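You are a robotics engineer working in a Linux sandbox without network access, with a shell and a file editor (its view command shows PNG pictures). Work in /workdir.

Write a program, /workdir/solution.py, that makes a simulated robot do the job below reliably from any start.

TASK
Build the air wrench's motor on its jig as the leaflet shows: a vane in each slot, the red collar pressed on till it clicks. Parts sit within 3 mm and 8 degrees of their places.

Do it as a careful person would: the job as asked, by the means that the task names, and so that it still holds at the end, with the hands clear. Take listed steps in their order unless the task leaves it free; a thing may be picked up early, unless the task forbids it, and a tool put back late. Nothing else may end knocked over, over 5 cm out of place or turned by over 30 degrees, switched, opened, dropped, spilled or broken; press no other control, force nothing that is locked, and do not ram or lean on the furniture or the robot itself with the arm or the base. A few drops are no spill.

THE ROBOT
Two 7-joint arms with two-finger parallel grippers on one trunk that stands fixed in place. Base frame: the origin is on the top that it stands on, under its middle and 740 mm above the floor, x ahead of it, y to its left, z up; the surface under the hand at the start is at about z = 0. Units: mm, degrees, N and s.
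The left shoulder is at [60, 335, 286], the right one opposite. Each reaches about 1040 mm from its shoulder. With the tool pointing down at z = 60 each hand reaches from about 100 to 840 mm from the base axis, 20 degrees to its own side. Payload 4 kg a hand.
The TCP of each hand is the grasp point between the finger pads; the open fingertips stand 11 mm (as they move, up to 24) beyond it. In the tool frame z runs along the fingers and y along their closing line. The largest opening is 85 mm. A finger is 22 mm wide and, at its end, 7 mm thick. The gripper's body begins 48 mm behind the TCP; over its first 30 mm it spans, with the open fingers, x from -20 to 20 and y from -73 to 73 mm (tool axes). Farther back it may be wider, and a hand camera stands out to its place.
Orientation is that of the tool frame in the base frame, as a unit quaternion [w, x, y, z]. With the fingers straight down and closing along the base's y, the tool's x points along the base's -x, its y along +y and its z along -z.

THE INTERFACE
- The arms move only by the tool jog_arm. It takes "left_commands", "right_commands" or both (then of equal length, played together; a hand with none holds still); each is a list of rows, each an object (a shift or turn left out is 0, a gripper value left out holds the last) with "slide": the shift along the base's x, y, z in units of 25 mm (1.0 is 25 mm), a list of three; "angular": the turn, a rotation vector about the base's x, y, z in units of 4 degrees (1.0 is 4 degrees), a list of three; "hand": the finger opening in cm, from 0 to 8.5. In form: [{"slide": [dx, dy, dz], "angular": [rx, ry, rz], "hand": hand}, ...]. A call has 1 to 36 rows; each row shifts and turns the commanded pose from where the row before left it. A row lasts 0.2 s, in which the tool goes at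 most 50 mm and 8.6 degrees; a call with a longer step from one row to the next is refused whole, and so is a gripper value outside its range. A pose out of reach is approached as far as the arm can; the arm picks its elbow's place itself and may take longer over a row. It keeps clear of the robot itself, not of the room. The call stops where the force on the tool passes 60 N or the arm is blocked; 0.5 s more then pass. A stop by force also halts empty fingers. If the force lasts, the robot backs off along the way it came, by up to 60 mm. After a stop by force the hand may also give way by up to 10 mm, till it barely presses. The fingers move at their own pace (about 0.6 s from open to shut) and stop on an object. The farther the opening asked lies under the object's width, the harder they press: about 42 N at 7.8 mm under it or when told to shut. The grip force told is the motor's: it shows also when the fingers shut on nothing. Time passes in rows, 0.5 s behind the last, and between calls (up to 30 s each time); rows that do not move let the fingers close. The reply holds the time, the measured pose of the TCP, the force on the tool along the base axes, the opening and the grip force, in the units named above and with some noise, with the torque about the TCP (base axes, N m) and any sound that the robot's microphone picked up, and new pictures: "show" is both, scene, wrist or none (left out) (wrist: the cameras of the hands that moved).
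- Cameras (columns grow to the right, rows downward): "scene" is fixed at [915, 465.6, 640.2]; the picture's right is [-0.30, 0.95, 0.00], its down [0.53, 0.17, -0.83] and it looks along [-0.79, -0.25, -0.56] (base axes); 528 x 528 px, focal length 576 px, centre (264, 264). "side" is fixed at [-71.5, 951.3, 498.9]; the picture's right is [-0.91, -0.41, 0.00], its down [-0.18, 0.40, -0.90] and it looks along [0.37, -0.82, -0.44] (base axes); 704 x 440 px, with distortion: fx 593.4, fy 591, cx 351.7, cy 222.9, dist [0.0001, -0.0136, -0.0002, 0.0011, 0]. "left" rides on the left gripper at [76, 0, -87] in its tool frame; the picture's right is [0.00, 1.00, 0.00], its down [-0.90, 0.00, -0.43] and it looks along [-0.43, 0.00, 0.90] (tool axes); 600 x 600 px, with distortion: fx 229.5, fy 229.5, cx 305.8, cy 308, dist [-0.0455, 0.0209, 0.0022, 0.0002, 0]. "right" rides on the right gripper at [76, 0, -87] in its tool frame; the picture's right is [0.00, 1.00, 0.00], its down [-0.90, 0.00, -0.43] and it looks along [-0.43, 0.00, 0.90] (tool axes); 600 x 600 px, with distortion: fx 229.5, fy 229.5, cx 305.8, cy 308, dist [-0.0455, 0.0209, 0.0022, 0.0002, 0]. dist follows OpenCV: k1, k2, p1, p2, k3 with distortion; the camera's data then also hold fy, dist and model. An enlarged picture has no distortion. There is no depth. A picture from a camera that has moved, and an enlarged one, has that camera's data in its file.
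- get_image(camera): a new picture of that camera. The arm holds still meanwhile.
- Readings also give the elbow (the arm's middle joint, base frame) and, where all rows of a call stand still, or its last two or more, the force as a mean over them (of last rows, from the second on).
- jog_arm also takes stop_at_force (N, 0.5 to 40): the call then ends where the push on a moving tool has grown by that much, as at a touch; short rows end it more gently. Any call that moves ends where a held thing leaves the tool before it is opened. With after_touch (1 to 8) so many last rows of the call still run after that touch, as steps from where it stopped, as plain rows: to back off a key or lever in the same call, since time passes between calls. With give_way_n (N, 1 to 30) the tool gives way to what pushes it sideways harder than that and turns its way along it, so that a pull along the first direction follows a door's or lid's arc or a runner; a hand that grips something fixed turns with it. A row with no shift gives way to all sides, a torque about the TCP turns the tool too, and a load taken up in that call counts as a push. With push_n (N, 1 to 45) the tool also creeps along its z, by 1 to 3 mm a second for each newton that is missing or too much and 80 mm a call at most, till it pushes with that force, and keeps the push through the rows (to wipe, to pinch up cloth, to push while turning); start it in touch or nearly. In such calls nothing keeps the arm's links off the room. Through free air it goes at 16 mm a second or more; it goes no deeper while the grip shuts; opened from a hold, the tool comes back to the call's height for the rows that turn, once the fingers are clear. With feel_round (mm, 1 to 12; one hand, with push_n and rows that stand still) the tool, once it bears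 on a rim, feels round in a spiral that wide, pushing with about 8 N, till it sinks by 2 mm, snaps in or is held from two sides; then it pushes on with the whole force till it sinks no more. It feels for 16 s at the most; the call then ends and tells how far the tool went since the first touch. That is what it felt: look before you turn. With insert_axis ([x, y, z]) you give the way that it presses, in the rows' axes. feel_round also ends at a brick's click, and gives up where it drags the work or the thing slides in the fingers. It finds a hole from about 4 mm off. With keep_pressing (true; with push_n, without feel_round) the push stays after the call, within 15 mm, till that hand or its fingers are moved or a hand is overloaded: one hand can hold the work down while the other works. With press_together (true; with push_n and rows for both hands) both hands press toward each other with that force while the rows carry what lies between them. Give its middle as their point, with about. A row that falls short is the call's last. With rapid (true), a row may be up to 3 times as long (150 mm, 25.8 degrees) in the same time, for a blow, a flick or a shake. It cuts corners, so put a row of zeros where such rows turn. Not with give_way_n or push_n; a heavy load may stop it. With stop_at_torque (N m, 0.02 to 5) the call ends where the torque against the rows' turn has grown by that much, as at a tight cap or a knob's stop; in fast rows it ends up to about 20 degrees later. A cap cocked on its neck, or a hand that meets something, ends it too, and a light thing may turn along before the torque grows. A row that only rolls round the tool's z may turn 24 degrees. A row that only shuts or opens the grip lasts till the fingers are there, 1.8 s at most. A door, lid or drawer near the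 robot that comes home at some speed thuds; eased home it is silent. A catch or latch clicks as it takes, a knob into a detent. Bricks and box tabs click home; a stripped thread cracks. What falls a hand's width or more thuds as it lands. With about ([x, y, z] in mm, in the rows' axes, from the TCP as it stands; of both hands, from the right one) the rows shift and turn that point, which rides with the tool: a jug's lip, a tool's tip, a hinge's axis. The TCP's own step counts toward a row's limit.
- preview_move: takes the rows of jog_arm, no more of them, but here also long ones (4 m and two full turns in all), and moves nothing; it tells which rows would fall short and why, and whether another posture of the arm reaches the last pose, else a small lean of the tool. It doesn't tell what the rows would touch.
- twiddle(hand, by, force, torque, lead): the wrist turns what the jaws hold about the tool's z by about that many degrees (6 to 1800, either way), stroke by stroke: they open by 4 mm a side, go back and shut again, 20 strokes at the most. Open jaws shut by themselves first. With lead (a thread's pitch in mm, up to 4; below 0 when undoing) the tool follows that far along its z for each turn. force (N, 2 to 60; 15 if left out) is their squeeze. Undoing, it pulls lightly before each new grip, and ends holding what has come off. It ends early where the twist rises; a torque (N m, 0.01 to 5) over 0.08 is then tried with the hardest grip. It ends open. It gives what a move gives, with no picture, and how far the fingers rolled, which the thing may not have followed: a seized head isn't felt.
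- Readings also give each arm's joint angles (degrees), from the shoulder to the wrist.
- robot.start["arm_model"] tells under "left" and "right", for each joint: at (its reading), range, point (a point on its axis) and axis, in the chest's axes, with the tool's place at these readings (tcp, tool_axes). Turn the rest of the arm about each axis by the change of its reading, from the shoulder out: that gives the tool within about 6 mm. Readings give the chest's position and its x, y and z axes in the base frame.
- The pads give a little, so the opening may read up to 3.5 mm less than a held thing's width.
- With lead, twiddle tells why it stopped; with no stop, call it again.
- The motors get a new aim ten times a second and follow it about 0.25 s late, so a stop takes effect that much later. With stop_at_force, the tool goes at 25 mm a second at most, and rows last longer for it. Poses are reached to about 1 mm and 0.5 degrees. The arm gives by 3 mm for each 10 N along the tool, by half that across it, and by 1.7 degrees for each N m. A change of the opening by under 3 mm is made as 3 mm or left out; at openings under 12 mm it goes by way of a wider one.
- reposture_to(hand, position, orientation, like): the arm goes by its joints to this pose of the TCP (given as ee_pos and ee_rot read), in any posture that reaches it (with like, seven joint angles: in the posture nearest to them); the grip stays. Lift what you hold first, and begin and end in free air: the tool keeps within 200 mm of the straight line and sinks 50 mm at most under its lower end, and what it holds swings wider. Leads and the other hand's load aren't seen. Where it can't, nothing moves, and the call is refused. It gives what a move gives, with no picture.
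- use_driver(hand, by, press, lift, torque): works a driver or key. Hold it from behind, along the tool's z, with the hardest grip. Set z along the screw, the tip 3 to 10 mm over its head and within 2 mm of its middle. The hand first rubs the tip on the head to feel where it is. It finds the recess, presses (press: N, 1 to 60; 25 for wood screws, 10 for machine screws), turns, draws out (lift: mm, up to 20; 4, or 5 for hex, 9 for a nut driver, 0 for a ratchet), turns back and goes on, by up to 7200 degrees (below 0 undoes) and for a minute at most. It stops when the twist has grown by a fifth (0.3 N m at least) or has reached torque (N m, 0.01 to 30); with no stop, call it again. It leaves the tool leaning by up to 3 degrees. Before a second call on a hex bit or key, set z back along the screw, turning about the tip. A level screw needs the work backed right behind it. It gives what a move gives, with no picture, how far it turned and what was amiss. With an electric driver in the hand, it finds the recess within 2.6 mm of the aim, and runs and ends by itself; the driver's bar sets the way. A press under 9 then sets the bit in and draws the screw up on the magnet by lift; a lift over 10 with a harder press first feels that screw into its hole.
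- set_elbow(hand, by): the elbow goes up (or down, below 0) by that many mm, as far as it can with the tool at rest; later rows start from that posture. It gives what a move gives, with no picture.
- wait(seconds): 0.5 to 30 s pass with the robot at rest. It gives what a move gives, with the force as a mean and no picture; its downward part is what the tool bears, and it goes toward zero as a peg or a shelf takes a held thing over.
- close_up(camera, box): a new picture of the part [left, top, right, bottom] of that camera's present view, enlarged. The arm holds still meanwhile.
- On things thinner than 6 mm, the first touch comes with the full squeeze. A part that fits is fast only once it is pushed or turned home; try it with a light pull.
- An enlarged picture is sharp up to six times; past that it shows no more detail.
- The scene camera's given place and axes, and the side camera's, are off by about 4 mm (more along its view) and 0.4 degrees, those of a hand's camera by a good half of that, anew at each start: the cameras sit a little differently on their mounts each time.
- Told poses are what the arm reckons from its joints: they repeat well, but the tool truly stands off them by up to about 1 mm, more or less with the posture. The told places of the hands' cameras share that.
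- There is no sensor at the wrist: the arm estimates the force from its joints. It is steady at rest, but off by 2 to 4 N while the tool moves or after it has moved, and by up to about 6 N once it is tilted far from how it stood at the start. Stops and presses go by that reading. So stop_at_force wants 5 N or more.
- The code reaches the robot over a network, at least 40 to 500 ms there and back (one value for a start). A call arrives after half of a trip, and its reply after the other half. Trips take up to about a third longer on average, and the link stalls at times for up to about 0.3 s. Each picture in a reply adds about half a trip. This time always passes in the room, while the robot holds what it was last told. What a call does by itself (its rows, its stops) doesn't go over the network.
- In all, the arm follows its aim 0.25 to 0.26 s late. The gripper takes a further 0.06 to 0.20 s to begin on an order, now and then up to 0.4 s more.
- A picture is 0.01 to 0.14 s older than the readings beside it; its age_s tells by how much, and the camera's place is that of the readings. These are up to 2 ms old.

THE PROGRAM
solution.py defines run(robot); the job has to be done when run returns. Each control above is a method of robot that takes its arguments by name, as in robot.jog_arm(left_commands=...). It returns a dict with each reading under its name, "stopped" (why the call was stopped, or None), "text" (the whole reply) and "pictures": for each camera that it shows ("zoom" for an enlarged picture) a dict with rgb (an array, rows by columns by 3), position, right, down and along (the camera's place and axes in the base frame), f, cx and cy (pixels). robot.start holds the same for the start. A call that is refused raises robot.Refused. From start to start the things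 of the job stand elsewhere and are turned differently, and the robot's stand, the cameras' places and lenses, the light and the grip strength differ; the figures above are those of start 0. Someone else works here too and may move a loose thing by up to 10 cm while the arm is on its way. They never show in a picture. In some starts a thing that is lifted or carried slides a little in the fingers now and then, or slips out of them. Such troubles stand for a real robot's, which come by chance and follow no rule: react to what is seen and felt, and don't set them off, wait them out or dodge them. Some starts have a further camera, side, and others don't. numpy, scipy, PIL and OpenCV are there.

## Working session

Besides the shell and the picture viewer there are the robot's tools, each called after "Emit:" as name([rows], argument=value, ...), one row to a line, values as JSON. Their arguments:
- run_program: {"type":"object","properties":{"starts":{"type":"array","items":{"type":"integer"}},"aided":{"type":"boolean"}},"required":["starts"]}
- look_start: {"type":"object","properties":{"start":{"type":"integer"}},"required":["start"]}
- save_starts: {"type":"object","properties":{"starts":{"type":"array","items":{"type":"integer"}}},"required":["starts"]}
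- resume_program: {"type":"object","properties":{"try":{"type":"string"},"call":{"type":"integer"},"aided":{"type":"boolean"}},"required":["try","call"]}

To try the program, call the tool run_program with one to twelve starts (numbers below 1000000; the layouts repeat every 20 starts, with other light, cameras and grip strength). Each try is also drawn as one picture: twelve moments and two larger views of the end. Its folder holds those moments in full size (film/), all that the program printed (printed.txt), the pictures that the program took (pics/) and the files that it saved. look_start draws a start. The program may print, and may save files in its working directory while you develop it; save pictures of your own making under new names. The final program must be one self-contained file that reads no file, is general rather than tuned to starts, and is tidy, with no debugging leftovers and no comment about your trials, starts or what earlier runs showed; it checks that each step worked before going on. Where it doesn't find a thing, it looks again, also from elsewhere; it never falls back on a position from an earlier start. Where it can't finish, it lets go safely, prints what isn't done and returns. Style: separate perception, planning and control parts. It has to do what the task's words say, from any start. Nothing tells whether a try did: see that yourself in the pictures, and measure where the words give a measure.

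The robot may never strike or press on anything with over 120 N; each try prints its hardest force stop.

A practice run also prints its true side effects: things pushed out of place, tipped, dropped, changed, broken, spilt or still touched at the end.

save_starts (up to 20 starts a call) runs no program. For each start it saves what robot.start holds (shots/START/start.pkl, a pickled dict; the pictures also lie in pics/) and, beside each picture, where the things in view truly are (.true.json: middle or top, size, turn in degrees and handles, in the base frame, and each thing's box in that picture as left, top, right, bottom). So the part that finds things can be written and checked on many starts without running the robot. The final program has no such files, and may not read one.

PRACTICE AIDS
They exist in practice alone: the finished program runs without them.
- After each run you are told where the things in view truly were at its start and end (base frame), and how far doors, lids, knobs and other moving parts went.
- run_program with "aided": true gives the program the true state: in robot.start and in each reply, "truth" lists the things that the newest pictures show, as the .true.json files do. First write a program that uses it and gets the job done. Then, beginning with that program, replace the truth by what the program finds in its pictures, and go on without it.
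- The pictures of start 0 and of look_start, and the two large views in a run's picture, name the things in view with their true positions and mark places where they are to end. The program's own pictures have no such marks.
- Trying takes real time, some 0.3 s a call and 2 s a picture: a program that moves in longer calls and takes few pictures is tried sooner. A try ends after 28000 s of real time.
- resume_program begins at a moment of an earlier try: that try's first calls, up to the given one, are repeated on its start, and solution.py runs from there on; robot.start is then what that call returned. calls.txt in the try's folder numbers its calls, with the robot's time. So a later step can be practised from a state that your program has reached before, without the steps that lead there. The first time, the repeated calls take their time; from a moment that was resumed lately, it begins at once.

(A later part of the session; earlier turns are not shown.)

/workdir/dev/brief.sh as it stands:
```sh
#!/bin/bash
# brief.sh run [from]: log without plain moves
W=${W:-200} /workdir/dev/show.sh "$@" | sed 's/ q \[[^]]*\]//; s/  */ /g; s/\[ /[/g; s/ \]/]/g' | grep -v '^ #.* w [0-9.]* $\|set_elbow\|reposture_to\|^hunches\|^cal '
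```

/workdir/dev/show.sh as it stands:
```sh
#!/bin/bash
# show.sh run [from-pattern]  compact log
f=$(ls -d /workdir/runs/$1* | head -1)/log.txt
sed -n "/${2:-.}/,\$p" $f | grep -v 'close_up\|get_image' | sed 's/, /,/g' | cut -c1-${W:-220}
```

```bash
cd /workdir && ls runs/025_start2 | grep -v state_; cat runs/025_start2/printed.txt | cut -c1-220; W=230 dev/brief.sh 025_start2 | awk '/== vane/{f=1} f' | grep -v '^confirm\|^ref\|^plan' | head -110
```

```text
calls.txt
film
film.png
fits.pkl
log.txt
pics
printed.txt
solution.py
start.pkl
vane: the left arm didn't get through: stopped in row 4 (left hand): the held thing left the tool; the commanded pose is now the measured one
bearing: the right arm didn't get through: stopped in row 5 (right hand): the held thing left the tool; the commanded pose is now the measured one
bearing: it isn't home yet
bearing: it isn't home yet
bearing: it isn't in the motor
Stopped: can't find the bearing.
Not built in: bearing, collar.
== vane 30 @224 cpu 16 dow(22,-0,60 y-29 t1) bro(-1,-0,38 y0 t0) rot(0,1,73 y-60 t0) cyl(0,1,66 y0 t0)
hold [-8.11 -0.58 63.42] moved [-0.42 -0.58 -0.21] [0.36 -0.58 -0.] fit 1.0 true ([-1.1,-0.2,0.7],0) tilt 0.68
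mark rotor [0.77 0.26 0.] -0.38 fit 0.93
lowered [306.49 167.23 69.58] [306.19 166.77 70.]
seat [1.05 0.89 0.] [0. 0. -0.68] fit 1.0 colours 0.98
== vane -30 @247 cpu 17 dow(22,-0,60 y-29 t1) bro(-1,-0,38 y0 t0) rot(0,1,73 y-60 t0) cyl(0,1,66 y0 t0) van(10,6,67 y119 t0)
hold [-8.26 0. 62.32] moved [-0.6 0. -0.7] [0.05 -0.83 -0.] fit 1.0 true ([-1.0,0.1,0.7],0) tilt 0.7
mark rotor [0.45 0.08 0.] -0.3 fit 1.0
lowered [306.38 154.99 69.87] [305.99 154.86 70.]
seat [0.49 0.08 0.] [0. 0. 0.7] fit 1.0 colours 1.0
== vane 90 @270 cpu 18 dow(22,-0,60 y-29 t1) bro(-1,-0,38 y0 t0) rot(0,1,73 y-60 t0) cyl(0,1,66 y0 t0) van(10,-5,67 y59 t0) van(10,6,67 y119 t0)
hold [-8.43 -0.43 64.41] moved [-0.27 -0.43 0.86] [0.21 -0.37 -0.] fit 1.0 true ([-0.5,-0.2,-0.5],0) tilt 0.32
mark rotor [0.82 0.45 0.] -0.34 fit 0.97
lowered [295.84 173.41 51.31] [296.1 173.08 51.8]
seat [1.87 -0.48 0.] [0. 0. 2.2] fit 1.0 colours 1.0
== vane -90 @294 cpu 19 dow(22,-0,60 y-29 t1) bro(-1,-0,38 y0 t0) rot(0,1,73 y-60 t0) cyl(0,1,66 y0 t0) van(0,13,67 y0 t0) van(10,-5,67 y59 t0) van(10,6,67 y119 t0)
 #307 t409.7 l n4 [250.2,-27.8,91.3] F [-1.0,1.2,-1.7] w 0.0 stopped in row 4 (left hand): the held thing left the tool; the commanded pose is now the measured one 
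SETBACK the left arm didn't get through: stopped in row 4 (left hand): the held thing left the tool; the commanded pose is now the measured one
== vane -90 @308 cpu 20 dow(22,-0,60 y-29 t1) bro(-1,-0,38 y0 t0) rot(0,1,73 y-60 t0) cyl(0,1,66 y0 t0) van(0,13,67 y0 t0) van(10,-5,67 y59 t0) van(10,6,67 y119 t0)
hold [-33. -0.25 86.62] moved [-25.44 -0.25 22.3] [0.03 -30.86 0.] fit 1.0 true ([30.0,0.1,51.0],0) tilt 30.86
mark rotor [0.22 -0.27 0.] -0.39 fit 0.94
lowered [295.63 147.52 52.61] [295.91 148.35 51.8]
seat [1.66 0.05 0.] [0. 0. 1.86] fit 0.81 colours 1.0
== vane 150 @322 cpu 20 dow(22,-0,60 y-29 t1) bro(-1,-0,38 y0 t0) rot(0,1,73 y-60 t0) cyl(0,1,66 y0 t0) van(0,13,67 y0 t0) van(10,-5,67 y59 t0) van(10,6,67 y119 t0)
hold [-8.46 -0.01 63.85] moved [-0.22 -0.01 0.77] [-0.28 -0.31 0.] fit 1.0 true ([-0.1,-0.3,-0.4],0) tilt 0.21
mark rotor [0.49 0.36 0.] -0.57 fit 0.9
lowered [285.56 166.79 50.88] [285.55 166.9 51.8]
seat [0.99 -0.31 0.] [0. 0. -0.39] fit 1.0 colours 1.0
== vane -150 @350 cpu 21 dow(22,-0,60 y-29 t1) bro(-1,-0,38 y0 t0) rot(0,1,73 y-60 t0) cyl(0,1,66 y0 t0) van(-11,7,67 y60 t0) van(0,13,67 y0 t0) van(10,-5,67 y59 t0) van(10,6,67 y119 t0)
hold [-7.92 -0.27 63.2] moved [-0.16 -0.27 0.6] [0.22 -0.23 -0.] fit 1.0 true ([0.0,0.6,-0.1],0) tilt 0.31
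mark rotor [0.58 0.24 0.] -0.46 fit 0.89
lowered [285.21 155. 51.8] [285.68 154.94 51.8]
seat [2.17 -0.52 0.] [0. 0. 5.89] fit 1.0 colours 1.0
== alloy end plate 0.0 @374 cpu 22 dow(22,-0,60 y-29 t1) bro(-1,-0,38 y0 t0) rot(-1,1,73 y-60 t0) cyl(0,1,66 y0 t0) van(-13,-6,67 y123 t0) van(-11,7,67 y60 t0) van(0,13,67 y0 t0) van(10,-5,67 y59 t0) van(10,6,67 y119 t0)
hold [0.12 -0.28 21.8] moved [0.03 -0.28 -0.2] [-0.35 0.3 -0.04] fit 0.98 true ([-1.2,-0.1,0.1],0) tilt 0.35
mark shaft [0.5 0.35 0.] 0.0 fit 1.0
mark dowel [0.52 0.78 0.] 0.0 fit 1.0
hold [0.1 -0.18 22.04] moved [-0.02 0.1 0.24] [0.1 -0.26 0.33] fit 0.96 true ([-1.2,-0.1,-0.2],0) tilt 0.26
hold [0.12 -0.12 22.] moved [0.02 0.06 -0.04] [-0.05 0.16 0.08] fit 0.96 true ([-0.9,-0.8,-0.2],0) tilt 0.12
lowered [296.02 161.18 89.] [296. 160.93 89.]
hold [0.14 -0.09 21.95] moved [0.02 0.03 -0.05] [0.08 0.2 0.13] fit 0.95 true ([-1.2,-0.1,0.1],0) tilt 0.37
seat [0.37 0.57 -0.15] [0.05 0.07 0.58] fit 0.99 colours 0.49
== bearing 0.0 @401 cpu 24 dow(22,-0,60 y-29 t1) bro(-1,-0,38 y0 t0) rot(-1,1,73 y-60 t0) cyl(0,1,66 y0 t0) van(-12,-6,67 y123 t0) van(-11,7,67 y60 t0) van(0,13,67 y0 t0) van(10,-5,67 y59 t0) van(10,6,67 y119 t0) all(0,-0,95 y1 t0
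hold [0.13 -0.16 27.41] moved [0.12 -0.16 0.01] [0.03 1.1 0.] fit 0.96 true ([-0.7,0.6,0.6],0) tilt 0.91
mark shaft [0.11 0.51 0.] 0.0 fit 0.91
 #417 t554.0 r n5 [294.8,160.5,149.2] F [0.4,-1.2,-0.1] w 0.0 stopped in row 5 (right hand): the held thing left the tool; the commanded pose is now the measured one 
SETBACK the right arm didn't get through: stopped in row 5 (right hand): the held thing left the tool; the commanded pose is now the measured one
== bearing 0.0 @419 cpu 26 dow(22,-0,60 y-29 t1) bro(-1,-0,38 y0 t0) rot(-1,1,73 y-60 t0) cyl(0,1,66 y0 t0) van(-12,-6,67 y123 t0) van(-11,7,67 y60 t0) van(0,13,67 y0 t0) van(10,-5,67 y59 t0) van(10,6,67 y119 t0) all(-1,1,95 y1 t0
mark shaft [0.13 3.73 0.] 0.0 fit 0.65
 #424 t561.0 r n18 {'stop_at_force': 7.0} [293.7,162.7,146.9] F [-0.7,-1.6,-0.1] w 16.1 stopped in row 5 (right hand): TOUCH 
touch 21.32
 #439 t578.3 r n1 [293.0,161.5,147.3] F [-0.9,-2.1,3.1] w 11.7 stopped in row 1 (right hand): the force on the tool passed its limit at 61 N (the readings are from after the stop); the commanded pose 
 #440 t579.6 r n1 [293.9,162.7,146.9] F [-0.3,-1.7,0.0] w 15.6 ['stops so far: 1,the hardest at 61 N']
pressed 20.22 False
 #441 t580.6 r n2 [294.2,163.1,152.0] F [-0.2,-0.5,-0.5] w 15.6 ['stops so far: 1,the hardest at 61 N']
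SETBACK it isn't home yet
== bearing 0.0 @441 cpu 26 dow(22,-0,60 y-29 t1) bro(-1,-0,38 y0 t0) rot(-1,1,73 y-61 t0) cyl(0,1,66 y0 t0) van(-13,-6,67 y123 t0) van(-11,7,67 y60 t0) van(0,13,67 y0 t0) van(10,-5,67 y59 t0) van(10,6,67 y119 t0) all(-1,1,95 y1 t0
 #443 t581.7 r n2 1.55 [295.1,161.2,152.5] F [0.9,-1.5,-0.9] w 15.6 ['stops so far: 1,the hardest at 61 N']
mark shaft [-0.61 3.45 0.] 0.0 fit 0.56
 #445 t583.3 r n4 [293.2,162.8,148.2] F [0.4,-1.7,-0.3] w 15.6 ['stops so far: 1,the hardest at 61 N']
 #446 t585.0 r n18 {'stop_at_force': 7.0} [293.2,163.0,146.7] F [0.0,-2.3,0.9] w 15.6 stopped in row 5 (right hand): TOUCH ['stops so far: 1,the hardest at 61 N']
touch 21.12
 #447 t586.2 r n3 [292.9,162.3,146.3] F [0.8,-1.9,2.4] w 15.6 ['stops so far: 1,the hardest at 61 N']
 #448 t587.4 r n3 [293.0,162.6,146.1] F [-0.3,-3.2,6.2] w 16.1 ['stops so far: 1,the hardest at 61 N']
 #449 t588.6 r n3 [293.0,162.3,145.8] F [0.2,-2.8,9.2] w 16.1 ['stops so far: 1,the hardest at 61 N']
 #450 t589.8 r n3 [293.2,161.9,145.0] F [-0.5,-5.1,13.7] w 16.9 ['stops so far: 1,the hardest at 61 N']
 #451 t591.8 r n3 [292.6,160.4,135.4] F [1.9,-1.4,-0.3] w 16.1 stopped in row 3 (right hand): the held thing left the tool; the commanded pose is now the measured one ['stops so far: 1,the hardest at 
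 #452 t593.6 r n6 [293.6,162.8,147.8] F [1.4,-1.3,-0.8] w 15.6 ['stops so far: 1,the hardest at 61 N']
pressed 9.82 False
 #453 t594.6 r n2 [293.8,163.0,152.5] F [0.8,-1.5,-0.9] w 15.6 ['stops so far: 1,the hardest at 61 N']
SETBACK it isn't home yet
== bearing 0.0 @453 cpu 27 dow(22,1,60 y-29 t1) bro(-1,-0,38 y0 t0) rot(-1,1,73 y-61 t0) cyl(0,1,66 y0 t0) van(-13,-6,67 y122 t0) van(-11,7,67 y60 t0) van(0,13,67 y0 t0) van(9,-5,67 y59 t0) van(10,6,67 y119 t0) all(-1,1,95 y-2 t0)
 #455 t600.1 r n24 1.55 [296.1,160.3,153.1] F [-0.3,-1.1,0.1] w 15.6 ['stops so far: 1,the hardest at 61 N']
mark shaft [2.82 0.36 0.] 0.0 fit 0.63
 #457 t601.7 r n4 [297.6,161.7,148.8] F [-0.3,-1.8,-0.2] w 15.6 ['stops so far: 1,the hardest at 61 N']
 #458 t604.9 r n18 {'stop_at_force': 7.0} [297.8,161.1,134.8] F [-0.3,-2.9,1.2] w 16.4 stopped in row 13 (right hand): TOUCH ['stops so far: 1,the hardest at 61 N']
touch 9.22
 #459 t606.1 r n3 [297.7,161.4,134.8] F [-0.1,-3.6,3.7] w 16.4 ['stops so far: 1,the hardest at 61 N']
 #460 t607.3 r n3 [297.8,160.6,134.4] F [-0.3,-4.3,6.4] w 16.4 ['stops so far: 1,the hardest at 61 N']
 #461 t608.5 r n3 [297.6,160.1,133.7] F [0.2,-5.3,9.3] w 16.9 ['stops so far: 1,the hardest at 61 N']
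 #462 t609.7 r n3 [297.4,159.6,133.2] F [-0.1,-6.2,12.6] w 17.2 ['stops so far: 1,the hardest at 61 N']
 #463 t610.9 r n3 [297.2,159.3,132.1] F [-0.3,-6.7,14.6] w 17.7 ['stops so far: 1,the hardest at 61 N']
 #464 t612.1 r n3 [297.2,159.3,131.9] F [-0.6,-7.7,17.8] w 17.7 ['stops so far: 1,the hardest at 61 N']
 #465 t613.3 r n3 [297.3,159.0,130.8] F [-0.8,-8.6,20.6] w 18.5 ['stops so far: 1,the hardest at 61 N']
 #466 t615.0 r n3 [297.5,158.8,129.9] F [-1.9,-10.6,23.4] w 18.7 ['stops so far: 1,the hardest at 61 N']
 #467 t616.2 r n3 [297.6,158.5,128.9] F [-0.6,-11.2,25.8] w 19.5 ['stops so far: 1,the hardest at 61 N']
 #468 t617.4 r n3 [297.5,158.3,127.5] F [-0.6,-11.5,26.9] w 20.3 ['stops so far: 1,the hardest at 61 N']
 #469 t618.6 r n3 [297.5,157.8,126.1] F [-1.2,-14.2,29.4] w 20.8 ['stops so far: 1,the hardest at 61 N']
 #470 t619.8 r n3 [297.4,157.7,125.9] F [-0.9,-15.9,33.0] w 20.8 ['stops so far: 1,the hardest at 61 N']
 #471 t621.0 r n3 [297.5,157.7,125.8] F [-1.6,-17.4,38.1] w 20.8 ['stops so far: 1,the hardest at 61 N']
 #472 t624.2 r n13 [297.1,159.8,127.0] F [0.2,-1.8,-4.1] w 20.0 stopped in row 12 (right hand): the held thing left the tool; the commanded pose is now the measured one ['stops so far: 1,the hardest at
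pressed 0.22 False
 #473 t625.8 r n5 [297.3,159.8,153.5] F [0.1,-1.5,-5.1] w 19.5 ['stops so far: 1,the hardest at 61 N']
seat [-1.78 2.13 0.] [0. 0. 0.] fit 0.21 colours 0.0
 #476 t629.1 r n12 [288.7,84.6,157.2] F [-1.2,0.0,-1.2] w 14.8 ['stops so far: 1,the hardest at 61 N']
seat [-1.71 -2.01 0.] [0. 0. 0.] fit 0.19 colours 0.0
 #479 t632.7 r n13 [315.6,161.7,155.0] F [0.5,-1.5,-0.7] w 14.8 ['stops so far: 1,the hardest at 61 N']
seat [-2.46 -2.56 0.] [0. 0. 0.] fit 0.3 colours 0.0
 #482 t638.8 r n26 [277.3,166.5,156.9] F [1.2,1.4,1.2] w 14.3 ['stops so far: 1,the hardest at 61 N']
seat [2.51 1.96 0.] [0. 0. 0.] fit 0.24 colours 0.0
SETBACK it isn't in the motor
== bearing 0.0 @483 cpu 27 dow(22,-0,60 y-29 t0) bro(-1,-0,38 y0 t0) rot(-6,-3,85 y-88 t14) cyl(-1,-0,66 y1 t0) van(-17,1,66 y90 t13) van(-11,13,66 y31 t12) van(3,14,67 y-28 t1) van(4,-11,66 y30 t11) van(9,2,66 y90 t12) all(-9,-7,
 #485 t641.8 r n10 [280.4,134.6,210.5] F [0.6,-0.5,-0.2] w 14.8 ['stops so far: 1,the hardest at 61 N']
 #488 t643.5 r n4 [391.2,214.3,210.2] F [-0.3,-0.8,0.1] w 14.8 ['stops so far: 1,the hardest at 61 N']
 #491 t645.6 r n5 [389.9,54.6,210.9] F [-0.7,-0.3,-0.7] w 14.8 ['stops so far: 1,the hardest at 61 N']
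 #494 t647.9 r n7 [165.2,50.9,210.8] F [-0.5,-1.3,-1.6] w 14.8 ['stops so far: 1,the hardest at 61 N']
recognise bearing False 0.23 [376.41 137.48 0.] [366.28 147.59 0.] 0 fit 0.33 colours 0.05
 #498 t650.7 r n8 [191.8,226.7,210.0] F [-0.6,-1.0,-1.3] w 14.8 ['stops so far: 1,the hardest at 61 N']
 #501 t654.9 r n16 [378.8,-94.7,210.6] F [-0.4,-0.8,-1.7] w 14.8 ['stops so far: 1,the hardest at 61 N']
 #504 t660.9 r n25 [92.1,-693.1,220.9] F [1.5,-0.4,-0.5] w 14.8 ['stops so far: 1,the hardest at 61 N']
```

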